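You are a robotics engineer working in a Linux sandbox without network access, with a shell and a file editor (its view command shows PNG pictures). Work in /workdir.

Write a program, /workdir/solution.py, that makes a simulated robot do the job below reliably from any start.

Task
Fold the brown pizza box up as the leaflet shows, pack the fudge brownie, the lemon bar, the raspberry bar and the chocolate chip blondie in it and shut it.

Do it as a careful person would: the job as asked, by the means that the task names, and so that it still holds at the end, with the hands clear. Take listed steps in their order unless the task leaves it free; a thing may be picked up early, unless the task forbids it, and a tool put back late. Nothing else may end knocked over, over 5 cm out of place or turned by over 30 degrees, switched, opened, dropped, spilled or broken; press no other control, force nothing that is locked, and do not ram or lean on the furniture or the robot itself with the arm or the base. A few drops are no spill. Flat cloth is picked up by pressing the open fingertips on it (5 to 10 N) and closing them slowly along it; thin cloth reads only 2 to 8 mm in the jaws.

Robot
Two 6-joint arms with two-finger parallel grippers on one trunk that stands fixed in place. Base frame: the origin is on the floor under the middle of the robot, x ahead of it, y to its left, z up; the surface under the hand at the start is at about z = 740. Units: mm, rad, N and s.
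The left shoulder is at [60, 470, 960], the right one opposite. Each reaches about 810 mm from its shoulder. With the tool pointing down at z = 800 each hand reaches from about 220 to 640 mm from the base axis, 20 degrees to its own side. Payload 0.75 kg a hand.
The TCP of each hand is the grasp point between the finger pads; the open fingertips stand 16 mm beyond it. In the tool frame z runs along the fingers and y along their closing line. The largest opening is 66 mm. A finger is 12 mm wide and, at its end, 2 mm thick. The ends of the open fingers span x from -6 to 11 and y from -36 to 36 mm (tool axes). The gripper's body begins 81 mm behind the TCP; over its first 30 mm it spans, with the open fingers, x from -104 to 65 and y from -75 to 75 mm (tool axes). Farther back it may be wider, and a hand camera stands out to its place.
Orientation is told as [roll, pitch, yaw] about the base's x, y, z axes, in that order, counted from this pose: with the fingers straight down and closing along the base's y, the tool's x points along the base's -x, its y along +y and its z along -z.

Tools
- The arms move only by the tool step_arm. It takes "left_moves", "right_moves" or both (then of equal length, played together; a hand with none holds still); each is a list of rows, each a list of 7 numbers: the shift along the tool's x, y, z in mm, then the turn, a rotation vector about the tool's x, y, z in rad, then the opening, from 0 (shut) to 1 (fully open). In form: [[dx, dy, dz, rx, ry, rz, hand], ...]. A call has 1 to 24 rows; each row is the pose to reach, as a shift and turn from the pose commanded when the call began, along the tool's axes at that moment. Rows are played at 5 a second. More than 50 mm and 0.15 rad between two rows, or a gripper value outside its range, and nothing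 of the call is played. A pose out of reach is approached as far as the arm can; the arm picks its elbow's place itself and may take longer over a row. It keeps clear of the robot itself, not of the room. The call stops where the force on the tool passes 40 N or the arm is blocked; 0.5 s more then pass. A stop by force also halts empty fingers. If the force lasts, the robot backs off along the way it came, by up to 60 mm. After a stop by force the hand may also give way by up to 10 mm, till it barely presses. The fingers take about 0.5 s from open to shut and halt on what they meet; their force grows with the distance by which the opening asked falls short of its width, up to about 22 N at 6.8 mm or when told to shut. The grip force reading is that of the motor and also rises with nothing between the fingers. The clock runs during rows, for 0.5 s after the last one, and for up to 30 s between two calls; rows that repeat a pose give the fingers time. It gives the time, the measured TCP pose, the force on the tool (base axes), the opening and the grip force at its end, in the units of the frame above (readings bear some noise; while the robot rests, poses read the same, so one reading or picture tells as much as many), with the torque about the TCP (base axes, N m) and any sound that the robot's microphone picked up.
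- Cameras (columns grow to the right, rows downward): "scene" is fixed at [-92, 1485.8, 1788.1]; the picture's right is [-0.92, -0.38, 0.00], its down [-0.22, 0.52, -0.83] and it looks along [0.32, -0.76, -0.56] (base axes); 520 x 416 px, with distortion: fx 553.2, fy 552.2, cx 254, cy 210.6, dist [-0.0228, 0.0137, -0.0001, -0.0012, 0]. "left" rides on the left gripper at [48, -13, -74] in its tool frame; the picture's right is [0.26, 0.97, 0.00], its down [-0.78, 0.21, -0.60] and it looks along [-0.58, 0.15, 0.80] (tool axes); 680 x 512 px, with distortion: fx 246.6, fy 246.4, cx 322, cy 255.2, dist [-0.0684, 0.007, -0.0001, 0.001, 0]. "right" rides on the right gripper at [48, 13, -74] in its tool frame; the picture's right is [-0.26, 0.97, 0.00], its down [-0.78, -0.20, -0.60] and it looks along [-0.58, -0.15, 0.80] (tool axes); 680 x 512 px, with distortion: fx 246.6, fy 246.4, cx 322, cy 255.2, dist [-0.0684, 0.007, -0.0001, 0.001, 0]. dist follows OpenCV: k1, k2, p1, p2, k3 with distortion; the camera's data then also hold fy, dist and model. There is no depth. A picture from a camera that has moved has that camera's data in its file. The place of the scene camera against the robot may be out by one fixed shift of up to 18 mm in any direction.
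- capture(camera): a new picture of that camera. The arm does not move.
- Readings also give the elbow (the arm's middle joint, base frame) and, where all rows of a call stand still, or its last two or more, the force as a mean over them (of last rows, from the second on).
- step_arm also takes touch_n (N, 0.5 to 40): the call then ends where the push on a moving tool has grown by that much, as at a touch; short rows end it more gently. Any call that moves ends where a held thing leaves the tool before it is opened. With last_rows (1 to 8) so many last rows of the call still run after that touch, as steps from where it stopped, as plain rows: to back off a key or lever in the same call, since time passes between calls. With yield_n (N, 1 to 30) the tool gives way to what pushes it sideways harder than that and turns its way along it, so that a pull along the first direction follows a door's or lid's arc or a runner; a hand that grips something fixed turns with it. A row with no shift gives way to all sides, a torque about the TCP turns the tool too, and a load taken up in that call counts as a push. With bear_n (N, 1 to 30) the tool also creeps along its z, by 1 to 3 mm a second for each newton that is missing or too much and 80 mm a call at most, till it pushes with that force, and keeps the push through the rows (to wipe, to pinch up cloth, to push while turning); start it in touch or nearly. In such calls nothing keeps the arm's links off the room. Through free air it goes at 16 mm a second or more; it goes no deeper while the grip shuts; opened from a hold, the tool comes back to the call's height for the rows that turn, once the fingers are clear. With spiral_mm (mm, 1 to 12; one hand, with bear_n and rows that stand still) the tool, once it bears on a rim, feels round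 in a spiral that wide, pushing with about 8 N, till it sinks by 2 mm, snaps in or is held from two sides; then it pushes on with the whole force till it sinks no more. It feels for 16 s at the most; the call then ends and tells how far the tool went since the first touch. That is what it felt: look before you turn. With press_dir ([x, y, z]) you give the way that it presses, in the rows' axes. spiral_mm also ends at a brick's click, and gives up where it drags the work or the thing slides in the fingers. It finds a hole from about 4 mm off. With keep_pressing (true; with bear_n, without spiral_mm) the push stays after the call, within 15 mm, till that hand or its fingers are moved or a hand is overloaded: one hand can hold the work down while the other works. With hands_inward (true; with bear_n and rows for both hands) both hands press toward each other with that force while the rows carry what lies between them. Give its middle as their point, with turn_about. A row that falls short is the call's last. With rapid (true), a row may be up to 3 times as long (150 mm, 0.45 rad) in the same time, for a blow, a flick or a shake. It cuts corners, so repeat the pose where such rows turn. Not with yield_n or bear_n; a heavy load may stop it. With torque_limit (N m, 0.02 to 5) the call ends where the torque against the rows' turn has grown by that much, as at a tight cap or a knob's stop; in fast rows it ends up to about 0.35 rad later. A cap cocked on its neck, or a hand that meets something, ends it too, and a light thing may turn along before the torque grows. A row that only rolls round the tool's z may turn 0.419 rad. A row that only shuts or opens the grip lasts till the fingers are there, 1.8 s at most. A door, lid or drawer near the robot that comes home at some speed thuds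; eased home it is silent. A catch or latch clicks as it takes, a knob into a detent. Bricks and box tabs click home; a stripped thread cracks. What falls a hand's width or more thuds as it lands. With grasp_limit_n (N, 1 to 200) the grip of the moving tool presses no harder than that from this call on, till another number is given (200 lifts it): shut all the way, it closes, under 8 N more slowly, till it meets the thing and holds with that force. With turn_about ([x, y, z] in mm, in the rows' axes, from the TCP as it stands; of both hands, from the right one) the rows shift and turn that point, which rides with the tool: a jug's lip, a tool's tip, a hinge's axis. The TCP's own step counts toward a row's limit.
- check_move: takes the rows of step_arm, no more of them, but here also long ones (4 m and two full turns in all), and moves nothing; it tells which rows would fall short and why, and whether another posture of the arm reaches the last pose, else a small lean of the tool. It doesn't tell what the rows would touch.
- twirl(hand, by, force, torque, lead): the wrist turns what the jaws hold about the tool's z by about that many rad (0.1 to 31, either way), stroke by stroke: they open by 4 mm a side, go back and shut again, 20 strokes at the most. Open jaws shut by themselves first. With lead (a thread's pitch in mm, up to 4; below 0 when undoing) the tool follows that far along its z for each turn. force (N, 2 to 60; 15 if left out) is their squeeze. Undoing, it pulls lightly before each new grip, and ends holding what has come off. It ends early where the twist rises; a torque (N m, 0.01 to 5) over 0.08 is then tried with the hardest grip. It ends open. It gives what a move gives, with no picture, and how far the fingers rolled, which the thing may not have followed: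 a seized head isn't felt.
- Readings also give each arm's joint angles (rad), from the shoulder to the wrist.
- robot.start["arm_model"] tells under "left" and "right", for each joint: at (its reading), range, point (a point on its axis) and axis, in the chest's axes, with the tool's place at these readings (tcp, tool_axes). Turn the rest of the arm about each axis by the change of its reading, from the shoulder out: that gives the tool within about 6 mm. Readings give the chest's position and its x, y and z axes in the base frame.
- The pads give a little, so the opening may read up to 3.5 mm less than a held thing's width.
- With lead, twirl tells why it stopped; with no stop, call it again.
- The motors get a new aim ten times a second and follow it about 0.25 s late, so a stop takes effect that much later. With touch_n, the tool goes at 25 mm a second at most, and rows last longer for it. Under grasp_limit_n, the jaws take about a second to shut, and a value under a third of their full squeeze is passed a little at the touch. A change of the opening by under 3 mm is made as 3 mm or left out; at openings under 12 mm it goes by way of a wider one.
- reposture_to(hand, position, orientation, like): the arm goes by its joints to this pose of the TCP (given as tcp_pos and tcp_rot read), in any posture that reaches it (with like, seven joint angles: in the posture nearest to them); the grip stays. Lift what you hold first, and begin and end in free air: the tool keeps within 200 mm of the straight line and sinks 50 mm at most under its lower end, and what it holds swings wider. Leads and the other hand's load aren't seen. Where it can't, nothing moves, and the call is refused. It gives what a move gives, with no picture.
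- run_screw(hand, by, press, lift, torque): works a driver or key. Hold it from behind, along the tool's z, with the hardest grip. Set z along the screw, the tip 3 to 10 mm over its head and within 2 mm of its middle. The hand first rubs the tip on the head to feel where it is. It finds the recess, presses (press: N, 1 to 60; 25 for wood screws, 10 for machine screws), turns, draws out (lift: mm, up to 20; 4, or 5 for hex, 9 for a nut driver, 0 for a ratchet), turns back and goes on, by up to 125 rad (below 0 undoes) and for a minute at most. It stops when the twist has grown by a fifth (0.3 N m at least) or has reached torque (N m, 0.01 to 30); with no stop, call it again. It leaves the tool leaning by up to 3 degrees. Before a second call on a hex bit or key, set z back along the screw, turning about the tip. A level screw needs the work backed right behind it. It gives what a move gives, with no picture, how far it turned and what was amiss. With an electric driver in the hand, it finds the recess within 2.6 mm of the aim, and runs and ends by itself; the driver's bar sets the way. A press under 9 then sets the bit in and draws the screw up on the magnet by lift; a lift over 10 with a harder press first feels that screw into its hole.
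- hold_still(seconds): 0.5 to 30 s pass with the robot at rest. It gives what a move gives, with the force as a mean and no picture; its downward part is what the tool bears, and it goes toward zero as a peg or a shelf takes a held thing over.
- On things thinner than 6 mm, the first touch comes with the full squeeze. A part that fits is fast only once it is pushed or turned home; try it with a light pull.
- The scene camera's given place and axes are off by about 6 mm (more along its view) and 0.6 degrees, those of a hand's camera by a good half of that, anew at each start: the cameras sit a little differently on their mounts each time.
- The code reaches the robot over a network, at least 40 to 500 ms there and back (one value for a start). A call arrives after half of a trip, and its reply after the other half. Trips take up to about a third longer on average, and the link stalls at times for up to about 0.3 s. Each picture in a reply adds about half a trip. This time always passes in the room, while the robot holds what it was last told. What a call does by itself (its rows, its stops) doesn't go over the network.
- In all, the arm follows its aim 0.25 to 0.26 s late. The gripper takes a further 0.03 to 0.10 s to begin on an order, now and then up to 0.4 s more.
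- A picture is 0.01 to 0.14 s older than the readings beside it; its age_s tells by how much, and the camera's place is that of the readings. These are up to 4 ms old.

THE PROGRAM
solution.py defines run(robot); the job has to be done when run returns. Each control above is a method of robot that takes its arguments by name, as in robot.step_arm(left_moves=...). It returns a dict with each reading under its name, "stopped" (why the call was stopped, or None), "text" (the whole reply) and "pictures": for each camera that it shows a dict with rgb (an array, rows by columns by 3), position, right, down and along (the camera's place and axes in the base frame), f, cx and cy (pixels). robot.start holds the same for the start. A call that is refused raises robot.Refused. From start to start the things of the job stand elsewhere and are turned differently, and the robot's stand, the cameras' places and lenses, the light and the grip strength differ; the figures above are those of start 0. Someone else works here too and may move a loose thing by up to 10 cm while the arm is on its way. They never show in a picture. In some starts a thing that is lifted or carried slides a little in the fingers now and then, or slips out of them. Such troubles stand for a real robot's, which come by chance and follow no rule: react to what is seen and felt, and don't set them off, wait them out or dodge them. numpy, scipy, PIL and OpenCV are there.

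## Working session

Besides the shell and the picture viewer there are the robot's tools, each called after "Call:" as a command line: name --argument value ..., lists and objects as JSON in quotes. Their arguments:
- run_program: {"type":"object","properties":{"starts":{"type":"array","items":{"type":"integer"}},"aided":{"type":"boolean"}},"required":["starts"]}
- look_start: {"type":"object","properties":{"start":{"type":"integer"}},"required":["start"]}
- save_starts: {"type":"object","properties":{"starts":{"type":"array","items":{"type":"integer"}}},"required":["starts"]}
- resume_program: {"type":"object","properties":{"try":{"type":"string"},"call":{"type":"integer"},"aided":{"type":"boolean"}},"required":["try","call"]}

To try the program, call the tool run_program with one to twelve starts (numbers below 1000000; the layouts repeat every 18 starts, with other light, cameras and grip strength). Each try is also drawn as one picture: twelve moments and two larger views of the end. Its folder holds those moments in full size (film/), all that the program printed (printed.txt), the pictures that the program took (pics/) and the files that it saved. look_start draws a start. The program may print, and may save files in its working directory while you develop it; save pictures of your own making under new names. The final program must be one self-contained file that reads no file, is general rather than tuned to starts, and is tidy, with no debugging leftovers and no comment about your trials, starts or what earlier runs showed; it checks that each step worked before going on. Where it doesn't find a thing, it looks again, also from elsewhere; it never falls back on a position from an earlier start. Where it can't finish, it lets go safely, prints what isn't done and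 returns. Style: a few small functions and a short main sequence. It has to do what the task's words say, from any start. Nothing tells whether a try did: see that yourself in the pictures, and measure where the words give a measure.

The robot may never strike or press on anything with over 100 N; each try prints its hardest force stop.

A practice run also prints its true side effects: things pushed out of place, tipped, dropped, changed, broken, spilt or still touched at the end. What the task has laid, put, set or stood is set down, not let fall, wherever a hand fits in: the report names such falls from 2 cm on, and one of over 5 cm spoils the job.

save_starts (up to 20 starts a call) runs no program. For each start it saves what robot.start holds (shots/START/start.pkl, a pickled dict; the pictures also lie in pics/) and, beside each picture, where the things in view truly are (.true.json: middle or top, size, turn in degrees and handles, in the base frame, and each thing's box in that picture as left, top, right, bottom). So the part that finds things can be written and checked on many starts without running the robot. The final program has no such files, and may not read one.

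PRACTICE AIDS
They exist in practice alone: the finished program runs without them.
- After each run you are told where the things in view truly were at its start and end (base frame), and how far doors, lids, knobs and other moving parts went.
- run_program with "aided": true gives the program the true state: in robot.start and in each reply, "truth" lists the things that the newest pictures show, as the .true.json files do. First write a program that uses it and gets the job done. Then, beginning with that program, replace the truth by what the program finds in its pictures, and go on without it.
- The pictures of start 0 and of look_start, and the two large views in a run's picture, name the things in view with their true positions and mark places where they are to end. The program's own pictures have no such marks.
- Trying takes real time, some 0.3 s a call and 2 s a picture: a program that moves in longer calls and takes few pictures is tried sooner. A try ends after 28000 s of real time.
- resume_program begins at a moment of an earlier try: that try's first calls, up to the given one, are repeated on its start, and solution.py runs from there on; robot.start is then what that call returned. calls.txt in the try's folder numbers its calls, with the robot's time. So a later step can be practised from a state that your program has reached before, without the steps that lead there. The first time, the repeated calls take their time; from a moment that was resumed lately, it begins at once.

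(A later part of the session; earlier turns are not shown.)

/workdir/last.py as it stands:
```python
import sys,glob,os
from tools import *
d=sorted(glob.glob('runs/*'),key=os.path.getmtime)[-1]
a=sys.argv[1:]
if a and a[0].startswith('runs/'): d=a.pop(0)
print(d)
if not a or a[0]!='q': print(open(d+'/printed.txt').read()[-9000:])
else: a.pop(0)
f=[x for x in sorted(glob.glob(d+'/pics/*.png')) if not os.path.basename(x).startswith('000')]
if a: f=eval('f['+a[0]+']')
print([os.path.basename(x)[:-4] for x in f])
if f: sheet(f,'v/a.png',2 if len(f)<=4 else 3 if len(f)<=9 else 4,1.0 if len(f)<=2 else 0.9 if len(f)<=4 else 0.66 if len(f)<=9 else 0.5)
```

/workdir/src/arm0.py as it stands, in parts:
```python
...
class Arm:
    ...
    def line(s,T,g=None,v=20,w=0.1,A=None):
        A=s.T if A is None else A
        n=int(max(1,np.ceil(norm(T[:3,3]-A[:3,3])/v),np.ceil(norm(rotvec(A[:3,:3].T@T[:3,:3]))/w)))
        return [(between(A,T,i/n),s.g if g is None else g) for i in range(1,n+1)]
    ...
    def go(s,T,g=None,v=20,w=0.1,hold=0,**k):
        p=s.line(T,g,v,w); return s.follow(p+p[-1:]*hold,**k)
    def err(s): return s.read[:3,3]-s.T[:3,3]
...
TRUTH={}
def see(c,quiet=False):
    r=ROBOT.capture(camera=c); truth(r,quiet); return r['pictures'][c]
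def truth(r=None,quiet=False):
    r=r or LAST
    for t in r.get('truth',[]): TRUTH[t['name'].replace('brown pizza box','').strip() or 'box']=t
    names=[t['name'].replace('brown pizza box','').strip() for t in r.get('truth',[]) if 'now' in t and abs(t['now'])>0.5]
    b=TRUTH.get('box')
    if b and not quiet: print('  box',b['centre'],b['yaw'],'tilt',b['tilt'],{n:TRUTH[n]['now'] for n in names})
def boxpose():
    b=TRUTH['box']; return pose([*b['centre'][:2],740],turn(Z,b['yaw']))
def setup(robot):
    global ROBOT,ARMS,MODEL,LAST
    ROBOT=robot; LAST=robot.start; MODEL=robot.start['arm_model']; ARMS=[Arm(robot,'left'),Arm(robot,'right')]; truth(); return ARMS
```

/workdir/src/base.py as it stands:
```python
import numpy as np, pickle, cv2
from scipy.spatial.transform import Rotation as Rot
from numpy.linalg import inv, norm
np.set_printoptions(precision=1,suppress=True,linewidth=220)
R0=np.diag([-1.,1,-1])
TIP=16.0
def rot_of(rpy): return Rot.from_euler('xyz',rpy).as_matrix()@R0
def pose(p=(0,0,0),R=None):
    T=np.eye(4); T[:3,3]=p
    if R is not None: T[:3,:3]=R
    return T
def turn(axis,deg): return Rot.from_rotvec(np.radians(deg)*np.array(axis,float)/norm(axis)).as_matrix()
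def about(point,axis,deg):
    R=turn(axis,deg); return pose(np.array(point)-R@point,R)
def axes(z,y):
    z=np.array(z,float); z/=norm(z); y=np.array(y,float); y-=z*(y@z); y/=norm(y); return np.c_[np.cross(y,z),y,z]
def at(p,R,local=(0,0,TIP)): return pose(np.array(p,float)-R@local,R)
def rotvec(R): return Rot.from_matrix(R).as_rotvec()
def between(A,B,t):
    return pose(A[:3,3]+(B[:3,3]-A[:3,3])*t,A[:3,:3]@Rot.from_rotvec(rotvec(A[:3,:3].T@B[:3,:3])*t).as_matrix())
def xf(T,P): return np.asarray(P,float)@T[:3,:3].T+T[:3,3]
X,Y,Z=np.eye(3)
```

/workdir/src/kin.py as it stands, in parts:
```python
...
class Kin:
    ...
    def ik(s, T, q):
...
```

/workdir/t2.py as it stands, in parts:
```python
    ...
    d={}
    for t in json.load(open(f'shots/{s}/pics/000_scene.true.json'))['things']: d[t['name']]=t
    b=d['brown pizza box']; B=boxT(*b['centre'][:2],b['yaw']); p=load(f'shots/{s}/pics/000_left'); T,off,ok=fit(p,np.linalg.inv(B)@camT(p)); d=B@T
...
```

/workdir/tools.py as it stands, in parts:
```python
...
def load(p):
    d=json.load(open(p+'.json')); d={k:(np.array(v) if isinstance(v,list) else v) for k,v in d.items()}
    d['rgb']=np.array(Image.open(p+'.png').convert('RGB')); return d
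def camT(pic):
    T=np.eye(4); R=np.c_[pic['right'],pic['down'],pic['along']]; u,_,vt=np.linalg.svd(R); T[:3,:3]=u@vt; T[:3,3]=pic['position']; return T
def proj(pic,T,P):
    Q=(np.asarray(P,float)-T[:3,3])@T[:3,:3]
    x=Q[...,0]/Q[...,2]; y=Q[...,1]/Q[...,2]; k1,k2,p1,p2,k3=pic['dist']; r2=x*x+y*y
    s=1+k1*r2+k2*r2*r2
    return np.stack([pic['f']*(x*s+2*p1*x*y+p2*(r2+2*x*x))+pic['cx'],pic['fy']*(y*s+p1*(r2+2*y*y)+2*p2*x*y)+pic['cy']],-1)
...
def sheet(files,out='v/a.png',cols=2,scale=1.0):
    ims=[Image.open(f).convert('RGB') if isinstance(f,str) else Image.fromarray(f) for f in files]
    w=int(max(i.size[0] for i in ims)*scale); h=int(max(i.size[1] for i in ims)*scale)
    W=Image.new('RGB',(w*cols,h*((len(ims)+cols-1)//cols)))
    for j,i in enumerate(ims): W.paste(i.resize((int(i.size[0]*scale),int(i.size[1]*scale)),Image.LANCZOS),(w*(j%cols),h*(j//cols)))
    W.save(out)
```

View /workdir/v/a.png

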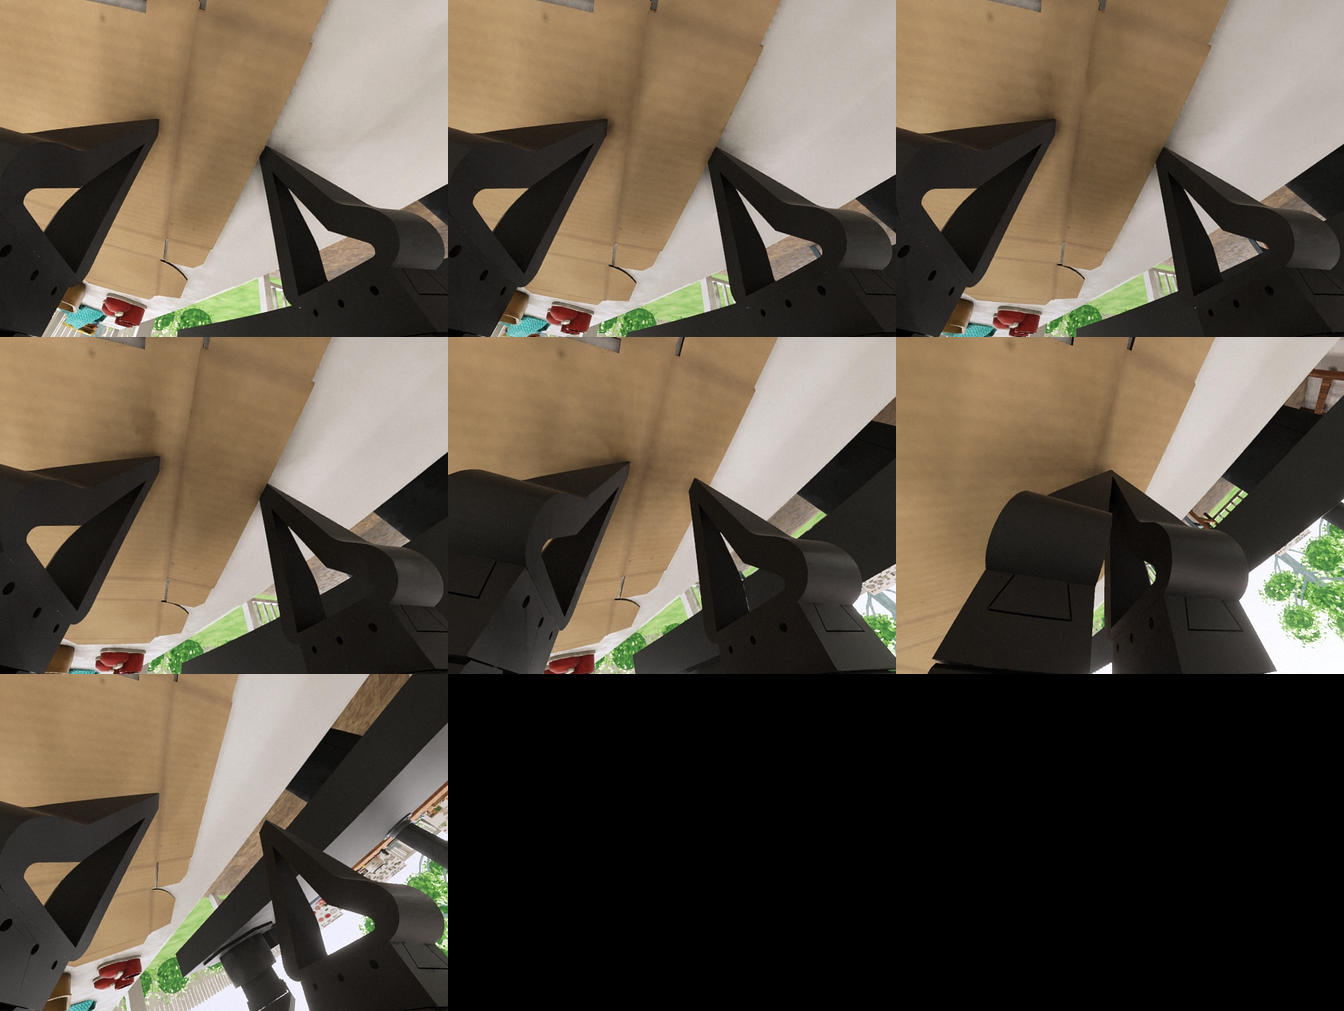

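```bash
cd /workdir; cat > src/e1.py <<'EOF'
def run(robot):
    L,R=setup(robot); B=boxpose()
    W=lambda y,z,el: B@at([-55,y,z],axes([0,np.cos(np.radians(el)),-np.sin(np.radians(el))],Z),(0,-35,TIP))
    try: R.kin.ik(W(-225,30,35),R.q); print(R.kin.ik(W(-225,30,35),R.q))
    except Exception as e: print(e)
    L.go(B@at([-40,60,120],axes(-Z,Y)),g=0)
    R.go(W(-225,90,35),g=1); R.go(W(-225,15,35)); R.go(W(-222,-3,35),v=6); print(R.err(),R.F); see('right')
    R.go(W(-195,-3,35),v=4); print(R.err(),R.F); see('right')
    B=boxpose()
    R.go(W(-215,-3,35),v=6)
    L.go(B@at([-55,-60,20],axes(-Z,Y)),g=0); L.go(B@at([-55,-60,-6],axes(-Z,Y)),v=8); print(L.err(),L.F)
    for y in (-205,-198,-190):
        R.go(W(y,-3,35),v=3); print(y,R.err(),R.F); truth()
    see('right')
    for z in (4,10,16,24,32):
        R.go(W(-190,z,35),v=3); print(z,R.err(),R.F); truth()
    see('right'); see('scene')
EOF
cat src/base.py src/kin.py src/arm0.py src/e1.py > solution.py
```

```text
(no output)
```

Call:
run_program --starts '[0]' --aided true

```text
start 0: the program ran to its end; ended at 31 s after 21 calls; force stops 0; side effects: bake box is still touched; bake box inner is still touched; picture: runs/008_start0/film.png
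truly, at the start (base frame, mm): brown pizza box middle [458.0, 199.0, 741.0], turned 17.0 degrees; fudge brownie middle [595.0, -283.0, 754.0], turned 74.0 degrees; brown pizza box inside top [457.0, 201.0, 743.0], turned 17.0 degrees; lemon bar middle [619.0, -213.0, 754.0], turned 72.0 degrees; raspberry bar middle [491.0, -247.0, 754.0], turned 70.0 degrees; chocolate chip blondie middle [515.0, -177.0, 754.0], turned 68.0 degrees; brown pizza box left front ear middle [380.0, 48.0, 741.0], turned to -0.0 degrees (shut 90.0, open 0.0); brown pizza box left side middle [345.0, 165.0, 741.0], turned to 0.0 degrees (shut 90.0, open 0.0); brown pizza box front wall middle [493.0, 81.0, 741.0], turned to -0.0 degrees (shut 90.0, open 0.0); brown pizza box left back ear middle [309.0, 282.0, 741.0], turned to 0.0 degrees (shut 90.0, open 0.0); brown pizza box wall top middle [502.0, 52.0, 741.0], turned to -0.0 degrees (shut 90.0, open 0.0); brown pizza box inner wall middle [510.0, 24.0, 741.0], turned to -0.0 degrees (shut 90.0, open 0.0); air vent middle [360.0, -395.0, 751.0], turned -90.0 degrees; bottle collar middle [450.0, -395.0, 752.0], turned -90.0 degrees; small baking sheet middle [555.0, -230.0, 746.0], turned 71.0 degrees; brown pizza box back wall middle [422.0, 317.0, 741.0], turned to -0.0 degrees (shut 90.0, open 0.0)
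truly, at the end (base frame, mm): brown pizza box middle [451.0, 218.0, 741.0], turned 16.0 degrees; brown pizza box inside top [451.0, 220.0, 743.0], turned 16.0 degrees; lemon bar middle [619.0, -213.0, 754.0], turned 72.0 degrees; raspberry bar middle [491.0, -247.0, 754.0], turned 70.0 degrees; brown pizza box inner wall middle [502.0, 45.0, 755.0], turned to 8.1 degrees (shut 90.0, open 0.0); brown pizza box front wall middle [486.0, 100.0, 743.0], turned to 3.5 degrees (shut 90.0, open 0.0); brown pizza box left front ear middle [373.0, 68.0, 742.0], turned to 0.0 degrees (shut 90.0, open 0.0); brown pizza box left side middle [338.0, 185.0, 742.0], turned to 0.0 degrees (shut 90.0, open 0.0); brown pizza box wall top middle [495.0, 72.0, 746.0], turned to 8.3 degrees (shut 90.0, open 0.0); brown pizza box right front ear middle [599.0, 134.0, 742.0], turned to 0.0 degrees (shut 90.0, open 0.0); brown pizza box right side middle [565.0, 252.0, 742.0], turned to 0.0 degrees (shut 90.0, open 0.0); brown pizza box back wall middle [417.0, 337.0, 741.0], turned to 0.0 degrees (shut 90.0, open 0.0); brown pizza box left back ear middle [304.0, 303.0, 742.0], turned to 0.0 degrees (shut 90.0, open 0.0); brown pizza box right back ear middle [530.0, 369.0, 742.0], turned to 0.0 degrees (shut 90.0, open 0.0); small baking sheet middle [555.0, -230.0, 746.0], turned 71.0 degrees; brown pizza box lid middle [384.0, 450.0, 742.0], turned to -0.0 degrees (shut 90.0, open 0.0)
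truly, parts that move: brown pizza box left front ear turns from 90 (shut) to 0 (open) degrees: -0 at the start, -0 to -0 on the way, 0 at the end; brown pizza box left side turns from 90 (shut) to 0 (open) degrees: 0 at the start, 0 to 0 on the way, 0 at the end; brown pizza box front wall turns from 90 (shut) to 0 (open) degrees: -0 at the start, -0 to 3.5 on the way, 3.5 at the end; brown pizza box left back ear turns from 90 (shut) to 0 (open) degrees: 0 at the start, 0 to 0 on the way, 0 at the end; brown pizza box wall top turns from 90 (shut) to 0 (open) degrees: -0 at the start, -0 to 8.3 on the way, 8.3 at the end; brown pizza box inner wall turns from 90 (shut) to 0 (open) degrees: -0 at the start, -0 to 8.1 on the way, 8.1 at the end; brown pizza box back wall turns from 90 (shut) to 0 (open) degrees: -0 at the start, -0 to -0 on the way, 0 at the end; brown pizza box right side turns from 90 (shut) to 0 (open) degrees: 0 at the start, 0 to 0 on the way, 0 at the end
  box [458.0, 199.0, 741.0] 17.0 tilt 0 {}
(array([ 0.6,  1. ,  1.1,  1.1,  1.1, -0.3]), np.float64(1.540429095799077e-05))
[4.8 0.2 6.9] [-10.   -9.5  10.4]
  box [458.0, 199.0, 741.0] 17.0 tilt 0 {}
[2.7 2.2 7. ] [-3.1 -2.4  8.3]
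  box [450.0, 216.0, 742.0] 15.0 tilt 0 {}
[-0.2 -1.4  8.4] [-5.9  4.6 15.1]
-205 [10.1 -6.   7.1] [ -3.7 -12.6  11.6]
  box [451.0, 216.0, 741.0] 15.0 tilt 0 {}
-198 [ 16.  -10.6   7.2] [ -3.  -14.9  12.9]
  box [451.0, 217.0, 741.0] 16.0 tilt 0 {}
-190 [ 22.1 -16.5   7.3] [ -1.4 -17.4  12.9]
  box [451.0, 218.0, 741.0] 16.0 tilt 0 {}
  box [451.0, 218.0, 741.0] 16.0 tilt 0 {}
4 [ 19.3 -17.1   0.5] [ 8.8 -7.4  0.8]
  box [451.0, 218.0, 741.0] 16.0 tilt 0 {}
10 [ 16.8 -17.5  -5.4] [ 9.6 -6.1 -2.4]
  box [451.0, 218.0, 741.0] 16.0 tilt 0 {}
16 [ 14.6 -17.9  -8. ] [ 8.5 -7.4 -2.9]
  box [451.0, 218.0, 741.0] 16.0 tilt 0 {'inner wall': 1.0, 'wall top': 1.0}
24 [ 14.4 -16.6  -5.9] [ 7.1 -6.2 -2.3]
  box [451.0, 218.0, 741.0] 16.0 tilt 0 {'inner wall': 5.0, 'front wall': 1.1, 'wall top': 5.1}
32 [ 13.7 -14.8  -3.8] [ 8.  -5.2 -0.4]
  box [451.0, 218.0, 741.0] 16.0 tilt 0 {'inner wall': 8.0, 'front wall': 3.2, 'wall top': 8.2}
  box [451.0, 218.0, 741.0] 16.0 tilt 0 {'inner wall': 8.0, 'front wall': 3.4, 'wall top': 8.2}
  box [451.0, 218.0, 741.0] 16.0 tilt 0 {'inner wall': 8.0, 'front wall': 3.5, 'wall top': 8.3}
```

```bash
cd /workdir; python3 last.py q
```

```text
runs/008_start0
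['006_right', '009_right', '017_right', '025_right', '026_scene']
```

View /workdir/v/a.png

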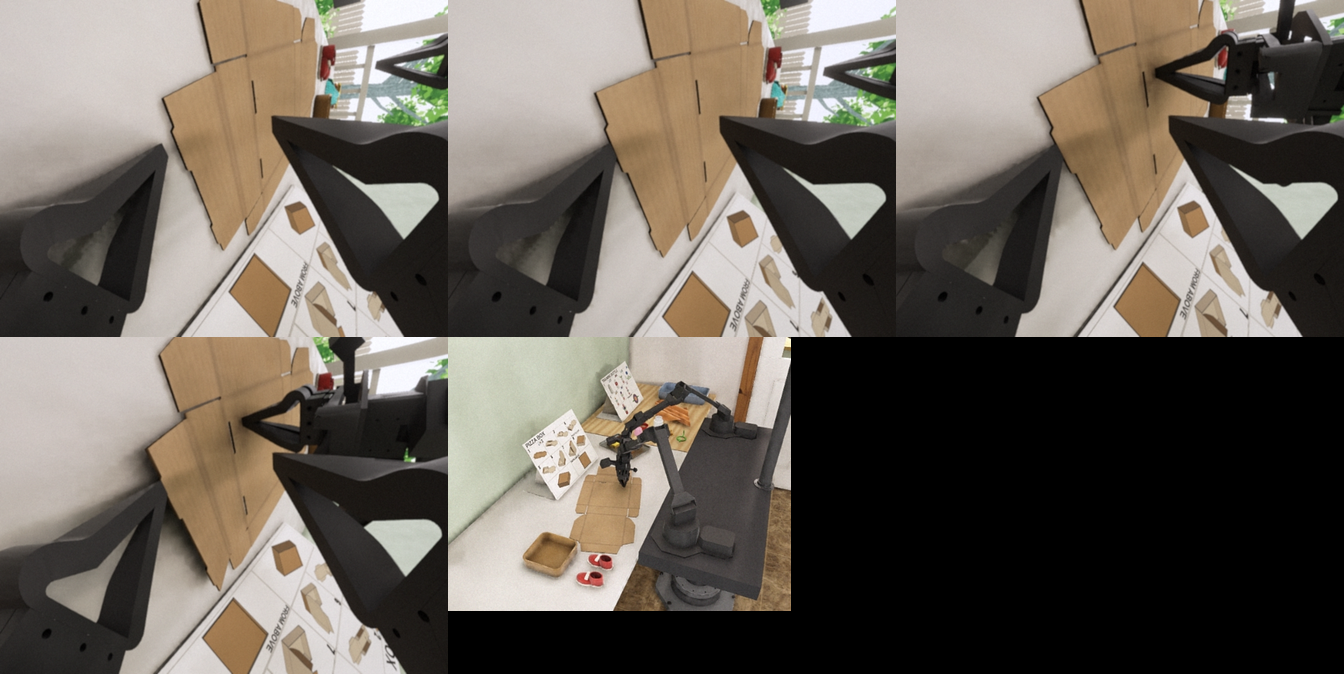

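```bash
cd /workdir; cat > src/e1.py <<'EOF'
def pinch(L,B,edge,out,name,press,lim,lean=0,angles=(5,10,14,18,22,26,30,35,40,50),flip=1):
    out=np.array(out,float); ax=np.cross(out,Z); Rv=axes(-Z,out*flip)
    O=lambda d,z,a: B@at(np.array(edge)+out*d+Z*z,turn(ax,a)@turn(out,lean)@Rv,(0,33*flip,TIP))
    L.go(O(10,50,-7),g=1,grasp_limit_n=200); L.go(O(10,15,-7)); L.go(O(10,-1,-7),v=8)
    L.go(O(-5,-1,-7),v=4); print(name,L.err(),L.F); truth()
    L.go(O(-5,-press,-2.3),w=0.03); print(L.err(),L.F)
    L.go(L.T,g=0,hold=6,grasp_limit_n=lim); print(L.err(),L.F,L.gap)
    T=L.T; c=xf(T,[0,-flip*L.gap/2,TIP])
    for a in angles:
        L.go(about(c,B[:3,:3]@ax,a)@T,w=0.03); truth(quiet=True); print(a,L.err(),L.F,L.gap,LAST['left_grasp_force'],TRUTH['box']['centre'],TRUTH.get(name,{}).get('now'))
        if L.gap<50: break
    see('left')
    L.go(pose([0,0,press+8])@L.T,hold=1); truth()
    L.go(L.T,g=1,hold=3,grasp_limit_n=200); truth()
    L.go(pose([0,0,50])@L.T); truth()
def run(robot):
    L,R=setup(robot); see('left')
    pinch(L,boxpose(),[-144.3,-30,0],-X,'left side',14,8)
    L.go(boxpose()@at([0,0,120],axes(-Z,-X))); see('left')
    pinch(L,boxpose(),[144.3,30,0],X,'right side',14,14,flip=-1)
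EOF
cat src/base.py src/kin.py src/arm0.py src/e1.py > solution.py
```

```text
(no output)
```

Call:
run_program --starts '[0]' --aided true

```text
start 0: the program ran to its end; ended at 58 s after 32 calls; force stops 0; side effects: none; picture: runs/009_start0/film.png
truly, at the start (base frame, mm): brown pizza box middle [458.0, 199.0, 741.0], turned 17.0 degrees; fudge brownie middle [595.0, -283.0, 754.0], turned 74.0 degrees; brown pizza box inside top [457.0, 201.0, 743.0], turned 17.0 degrees; lemon bar middle [619.0, -213.0, 754.0], turned 72.0 degrees; raspberry bar middle [491.0, -247.0, 754.0], turned 70.0 degrees; chocolate chip blondie middle [515.0, -177.0, 754.0], turned 68.0 degrees; brown pizza box left front ear middle [380.0, 48.0, 741.0], turned to -0.0 degrees (shut 90.0, open 0.0); brown pizza box left side middle [345.0, 165.0, 741.0], turned to 0.0 degrees (shut 90.0, open 0.0); brown pizza box front wall middle [493.0, 81.0, 741.0], turned to -0.0 degrees (shut 90.0, open 0.0); brown pizza box left back ear middle [309.0, 282.0, 741.0], turned to 0.0 degrees (shut 90.0, open 0.0); brown pizza box wall top middle [502.0, 52.0, 741.0], turned to -0.0 degrees (shut 90.0, open 0.0); brown pizza box inner wall middle [510.0, 24.0, 741.0], turned to -0.0 degrees (shut 90.0, open 0.0); air vent middle [360.0, -395.0, 751.0], turned -90.0 degrees; bottle collar middle [450.0, -395.0, 752.0], turned -90.0 degrees; small baking sheet middle [555.0, -230.0, 746.0], turned 71.0 degrees; brown pizza box back wall middle [422.0, 317.0, 741.0], turned to -0.0 degrees (shut 90.0, open 0.0)
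truly, at the end (base frame, mm): brown pizza box middle [426.0, 191.0, 742.0], turned 15.0 degrees; fudge brownie middle [595.0, -283.0, 754.0], turned 74.0 degrees; brown pizza box inside top [425.0, 192.0, 743.0], turned 15.0 degrees; lemon bar middle [619.0, -213.0, 754.0], turned 72.0 degrees; raspberry bar middle [491.0, -247.0, 754.0], turned 70.0 degrees; chocolate chip blondie middle [515.0, -177.0, 754.0], turned 68.0 degrees; brown pizza box right side middle [540.0, 222.0, 741.0], turned to -0.0 degrees (shut 90.0, open 0.0); brown pizza box right back ear middle [507.0, 340.0, 742.0], turned to 0.0 degrees (shut 90.0, open 0.0); brown pizza box right front ear middle [572.0, 104.0, 742.0], turned to 0.1 degrees (shut 90.0, open 0.0); brown pizza box back wall middle [393.0, 310.0, 742.0], turned to -0.0 degrees (shut 90.0, open 0.0); brown pizza box front wall middle [458.0, 72.0, 742.0], turned to -0.0 degrees (shut 90.0, open 0.0); box leaflet middle [746.0, 147.0, 873.0], turned -92.0 degrees; brown pizza box right lid wing middle [465.0, 455.0, 742.0], turned to 0.0 degrees (shut 90.0, open 0.0); brown pizza box wall top middle [466.0, 43.0, 742.0], turned to 0.0 degrees (shut 90.0, open 0.0); brown pizza box lid middle [362.0, 424.0, 741.0], turned to 0.0 degrees (shut 90.0, open 0.0); brown pizza box inner wall middle [474.0, 15.0, 742.0], turned to 0.0 degrees (shut 90.0, open 0.0)
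truly, parts that move: brown pizza box left front ear turns from 90 (shut) to 0 (open) degrees: -0 at the start, -0 to -0 on the way, 0 at the end; brown pizza box left side turns from 90 (shut) to 0 (open) degrees: 0 at the start, 0 to 34 on the way, 12.6 at the end; brown pizza box front wall turns from 90 (shut) to 0 (open) degrees: -0 at the start, -0 to -0 on the way, -0 at the end; brown pizza box left back ear turns from 90 (shut) to 0 (open) degrees: 0 at the start, 0 to 0 on the way, 0 at the end; brown pizza box wall top turns from 90 (shut) to 0 (open) degrees: -0 at the start, -0 to -0 on the way, 0 at the end; brown pizza box inner wall turns from 90 (shut) to 0 (open) degrees: -0 at the start, -0 to -0 on the way, 0 at the end; brown pizza box back wall turns from 90 (shut) to 0 (open) degrees: -0 at the start, -0 to -0 on the way, -0 at the end; brown pizza box right side turns from 90 (shut) to 0 (open) degrees: 0 at the start, 0 to 0 on the way, -0 at the end
  box [458.0, 199.0, 741.0] 17.0 tilt 0 {}
  box [458.0, 199.0, 741.0] 17.0 tilt 0 {}
left side [-1.8  0.8  0.4] [-2.8  3.5  1.8]
  box [461.0, 201.0, 742.0] 17.0 tilt 0 {}
[-1.1 -0.  13.3] [-11.4  13.2  25.4]
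[ 1.4 -2.7 13.3] [-9.7  8.8 21.4] 63.9
5 [ 3.1 -4.2 13.2] [-5.8  5.3 18.3] 63.0 6.8 [465.0, 198.0, 741.0] 5.5
10 [ 3.  -4.5 13.5] [-6.2  3.9 16.8] 62.7 6.4 [465.0, 198.0, 741.0] 11.9
14 [ 3.3 -4.7 13.7] [-3.8  2.6 20.1] 62.4 6.5 [465.0, 198.0, 741.0] 16.4
18 [ 3.6 -4.7 13.9] [-4.6  2.8 16.2] 62.0 6.6 [465.0, 198.0, 741.0] 21.3
22 [ 3.9 -4.7 14. ] [-6.4  5.5 17.5] 61.5 6.5 [465.0, 198.0, 741.0] 25.7
26 [ 3.8 -4.8 13.8] [-4.7  3.2 15.5] 61.0 6.0 [465.0, 198.0, 741.0] 30.2
30 [ 2.7 -5.3 13.6] [-4.3  2.4 15.4] 58.0 5.3 [465.0, 198.0, 741.0] 34.0
35 [ 3.5 -3.9 10.1] [-1.6  0.7  9.8] 44.1 0.0 [463.0, 198.0, 741.0] 12.6
  box [462.0, 198.0, 741.0] 18.0 tilt 0 {'left side': 12.6}
  box [458.0, 198.0, 742.0] 17.0 tilt 0 {'left side': 12.6}
  box [458.0, 198.0, 742.0] 17.0 tilt 0 {'left side': 12.6}
  box [458.0, 198.0, 742.0] 17.0 tilt 0 {'left side': 12.6}
  box [458.0, 198.0, 742.0] 17.0 tilt 0 {'left side': 12.6}
right side [2.7 0.4 1.5] [ 8.8 -1.4  1.2]
  box [456.0, 197.0, 742.0] 17.0 tilt 0 {'left side': 12.6}
[ 4.5 -0.2 14.6] [ 3.2  1.  10.1]
[ 5.  -3.2 15.5] [ 3.  -0.6  4.2] 0.0
5 [ 5.  -3.  15.5] [ 4.5 -1.2  7.8] 0.0 8.3 [429.0, 190.0, 742.0] -0.0
  box [429.0, 190.0, 742.0] 15.0 tilt 0 {}
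  box [426.0, 191.0, 742.0] 15.0 tilt 0 {'left side': 12.6}
  box [426.0, 191.0, 742.0] 15.0 tilt 0 {'left side': 12.6}
  box [426.0, 191.0, 742.0] 15.0 tilt 0 {}
```

```bash
cd /workdir
cat > t3.py <<'EOF'
from tools import *
o=[]
for s in range(18):
    p=load(f'shots/{s}/pics/000_scene'); T=camT(p)
    k=0.36
    Xg,Yg=np.meshgrid(np.arange(900,100,-1/k),np.arange(900,-450,-1/k),indexing='ij')
    P=np.stack([Xg,Yg,np.full_like(Xg,741)],-1); uv=proj(p,T,P).astype(np.float32)
    im=cv2.remap(p['rgb'],uv[...,0],uv[...,1],cv2.INTER_CUBIC)
    px=lambda x,y:(int((900-y)*k),int((900-x)*k))
    for r,c in((600,(0,0,255)),(740,(0,160,255))): cv2.circle(im,px(60,-470),int(r*k),c,1)
    cv2.circle(im,px(60,470),int(600*k),(255,0,0),1); cv2.line(im,px(165,900),px(165,-450),(0,255,0),1)
    cv2.putText(im,str(s),(5,20),0,0.7,(255,0,255),2); o.append(im)
sheet(o,'v/a.png',3)
EOF
python3 t3.py
```

```text
(no output)
```

View /workdir/v/a.png

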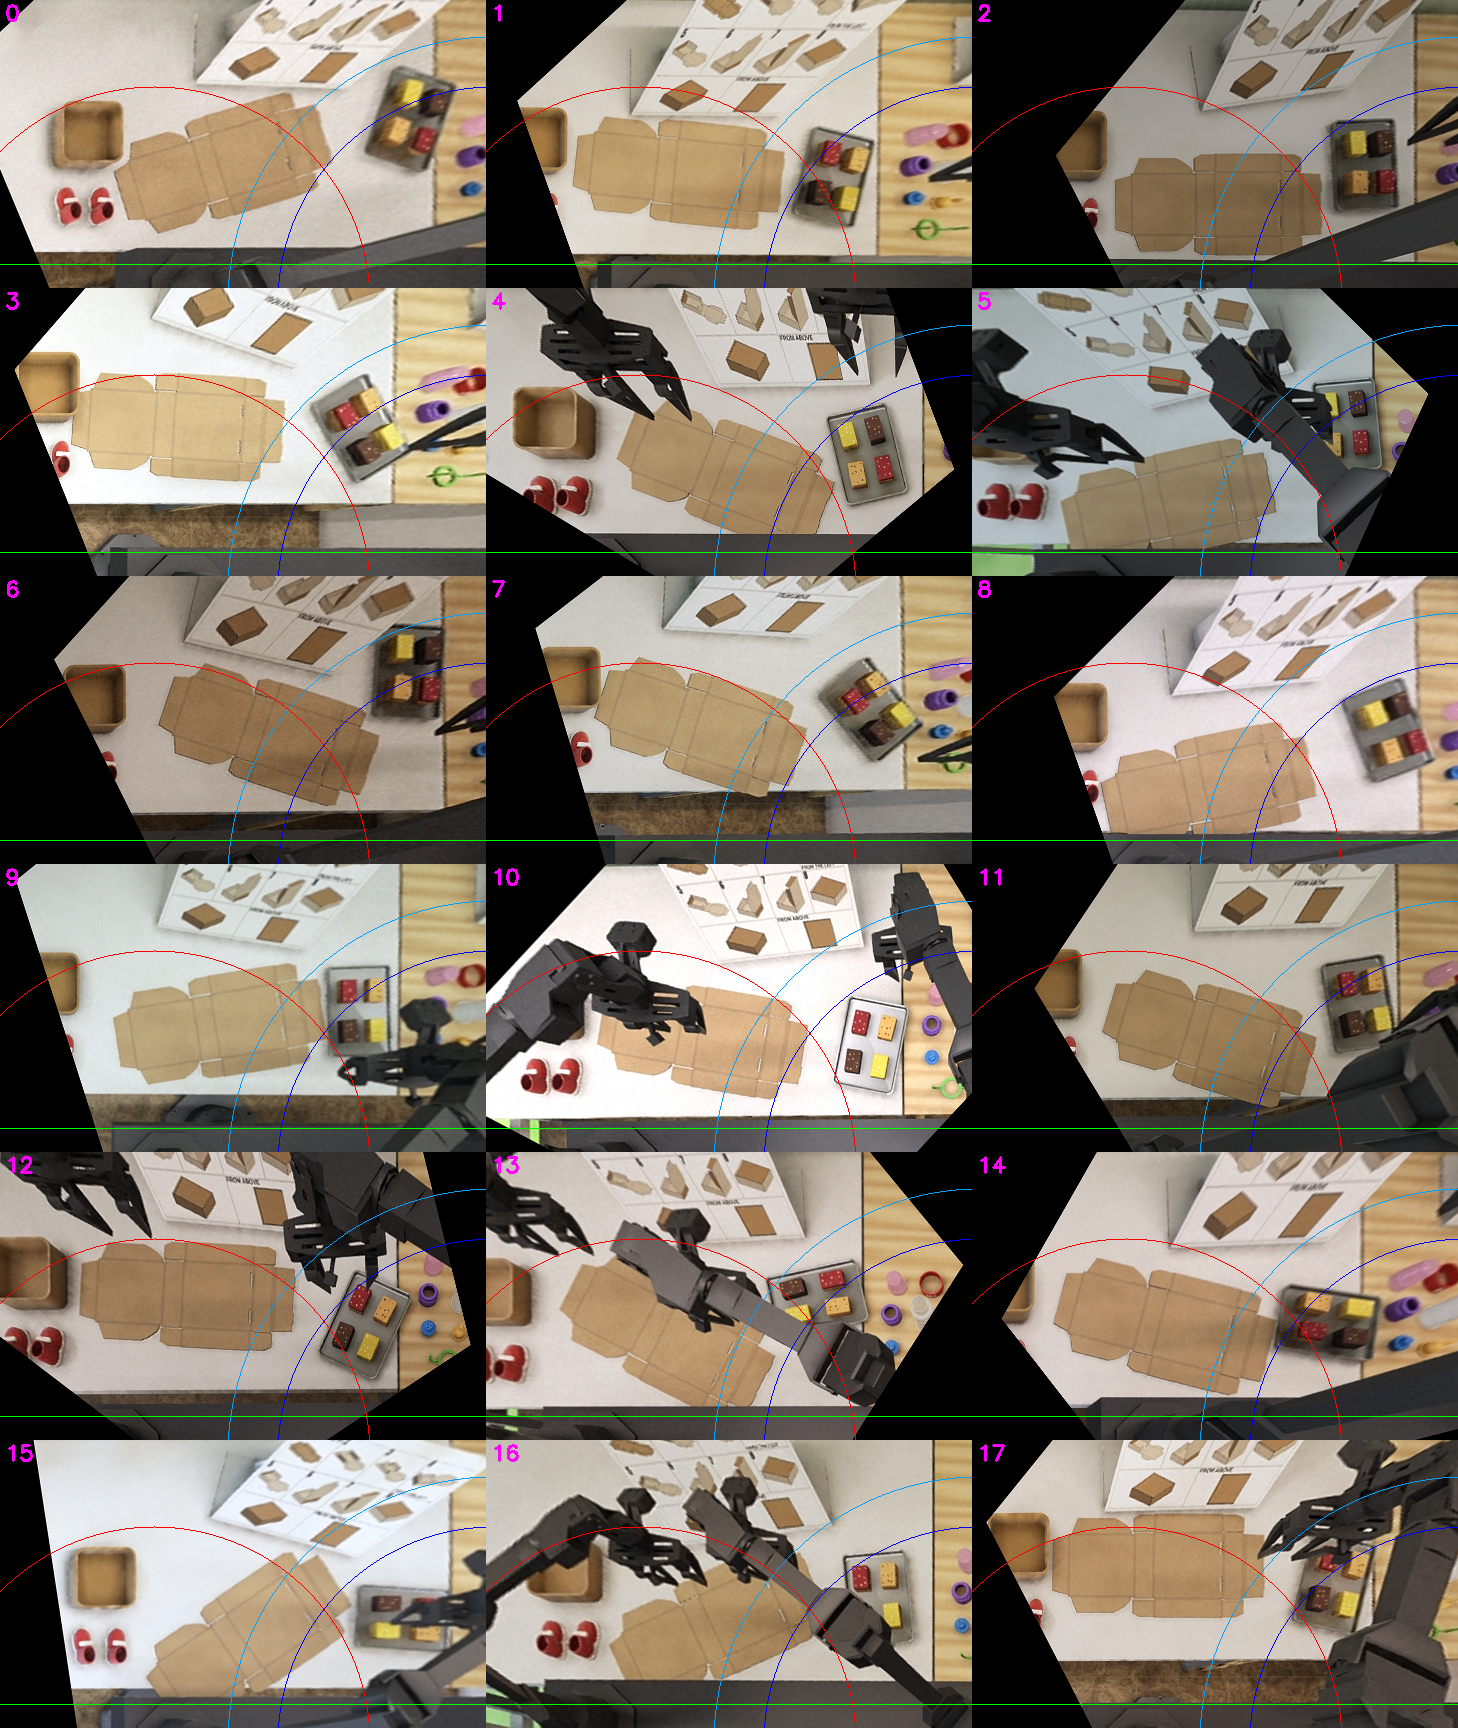

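```bash
cd /workdir; cat > t3.py <<'EOF'
from tools import *
import pickle
exec(open('src/base.py').read())
st=pickle.load(open('shots/0/start.pkl','rb')); p=st['pictures']['left']
Tt=pose(st['left_tcp_pos'],rot_of(st['left_tcp_rot'])); C=inv(Tt)@camT(p); print(np.round(C,4).tolist())
p=load('runs/003_start0/pics/'+sorted(__import__('os').listdir('runs/003_start0/pics'))[-1][:-4]); 
p=st['pictures']['left']; o=[]
for y in (-33,33):
    Xg,Zg=np.meshgrid(np.arange(-40,50,.2),np.arange(-80,25,.2),indexing='ij')
    uv=proj(p,C,np.stack([Xg,np.full_like(Xg,y),Zg],-1)).astype(np.float32)
    im=cv2.remap(p['rgb'],uv[...,0],uv[...,1],cv2.INTER_CUBIC); im=(255*(im/255)**0.5).astype(np.uint8)
    for x in range(-40,50,10): cv2.line(im,(0,(x+40)*5),(525,(x+40)*5),(255,0,0) if x==0 else (0,160,0),1)
    for z in range(-80,25,10): cv2.line(im,((z+80)*5,0),((z+80)*5,450),(255,0,0) if z==0 else (0,160,0),1)
    o.append(im)
LOG,s0=pickle.load(open('runs/003_start0/log.pkl','rb'))
last=None
for e in LOG:
    if e[0]=='move': last=e[3]
    elif e[1]=='right':
        Tt=pose(last['left_tcp_pos'],rot_of(last['left_tcp_rot'])); C=inv(Tt)@camT(e[2]); ax=0 if abs(C[1,3])>abs(C[0,3]) else 1
        A,Zg=np.meshgrid(np.arange(-130,130,1/1.73),np.arange(-260,43,1/1.73),indexing='ij'); P=np.zeros(A.shape+(3,)); P[...,ax]=A; P[...,2]=Zg
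        uv=proj(e[2],C,P).astype(np.float32); im=cv2.remap(e[2]['rgb'],uv[...,0],uv[...,1],cv2.INTER_CUBIC); im=(255*(im/255)**0.5).astype(np.uint8)
        for x in range(-100,130,50): cv2.line(im,(0,int((x+130)*1.73)),(525,int((x+130)*1.73)),(255,0,0) if x==0 else (0,160,0),1)
        for z in range(-250,25,50): cv2.line(im,(int((z+260)*1.73),0),(int((z+260)*1.73),450),(255,0,0) if z==0 else (0,160,0),1)
        o.append(im); print(C[:3,3])
sheet(o,'v/a.png',3)
EOF
python3 t3.py
```

```text
[[0.2558, -0.7754, -0.5773, 48.4431], [0.9667, 0.2052, 0.1528, -12.9559], [-0.0, -0.5971, 0.8021, -74.092], [0.0, 0.0, 0.0, 1.0]]
[  13.7 -265.5  -62.5]
[264.2  12.2 -65.5]
[-263.   -13.2  -65.9]
[-263.4  -12.5  -66.6]
```

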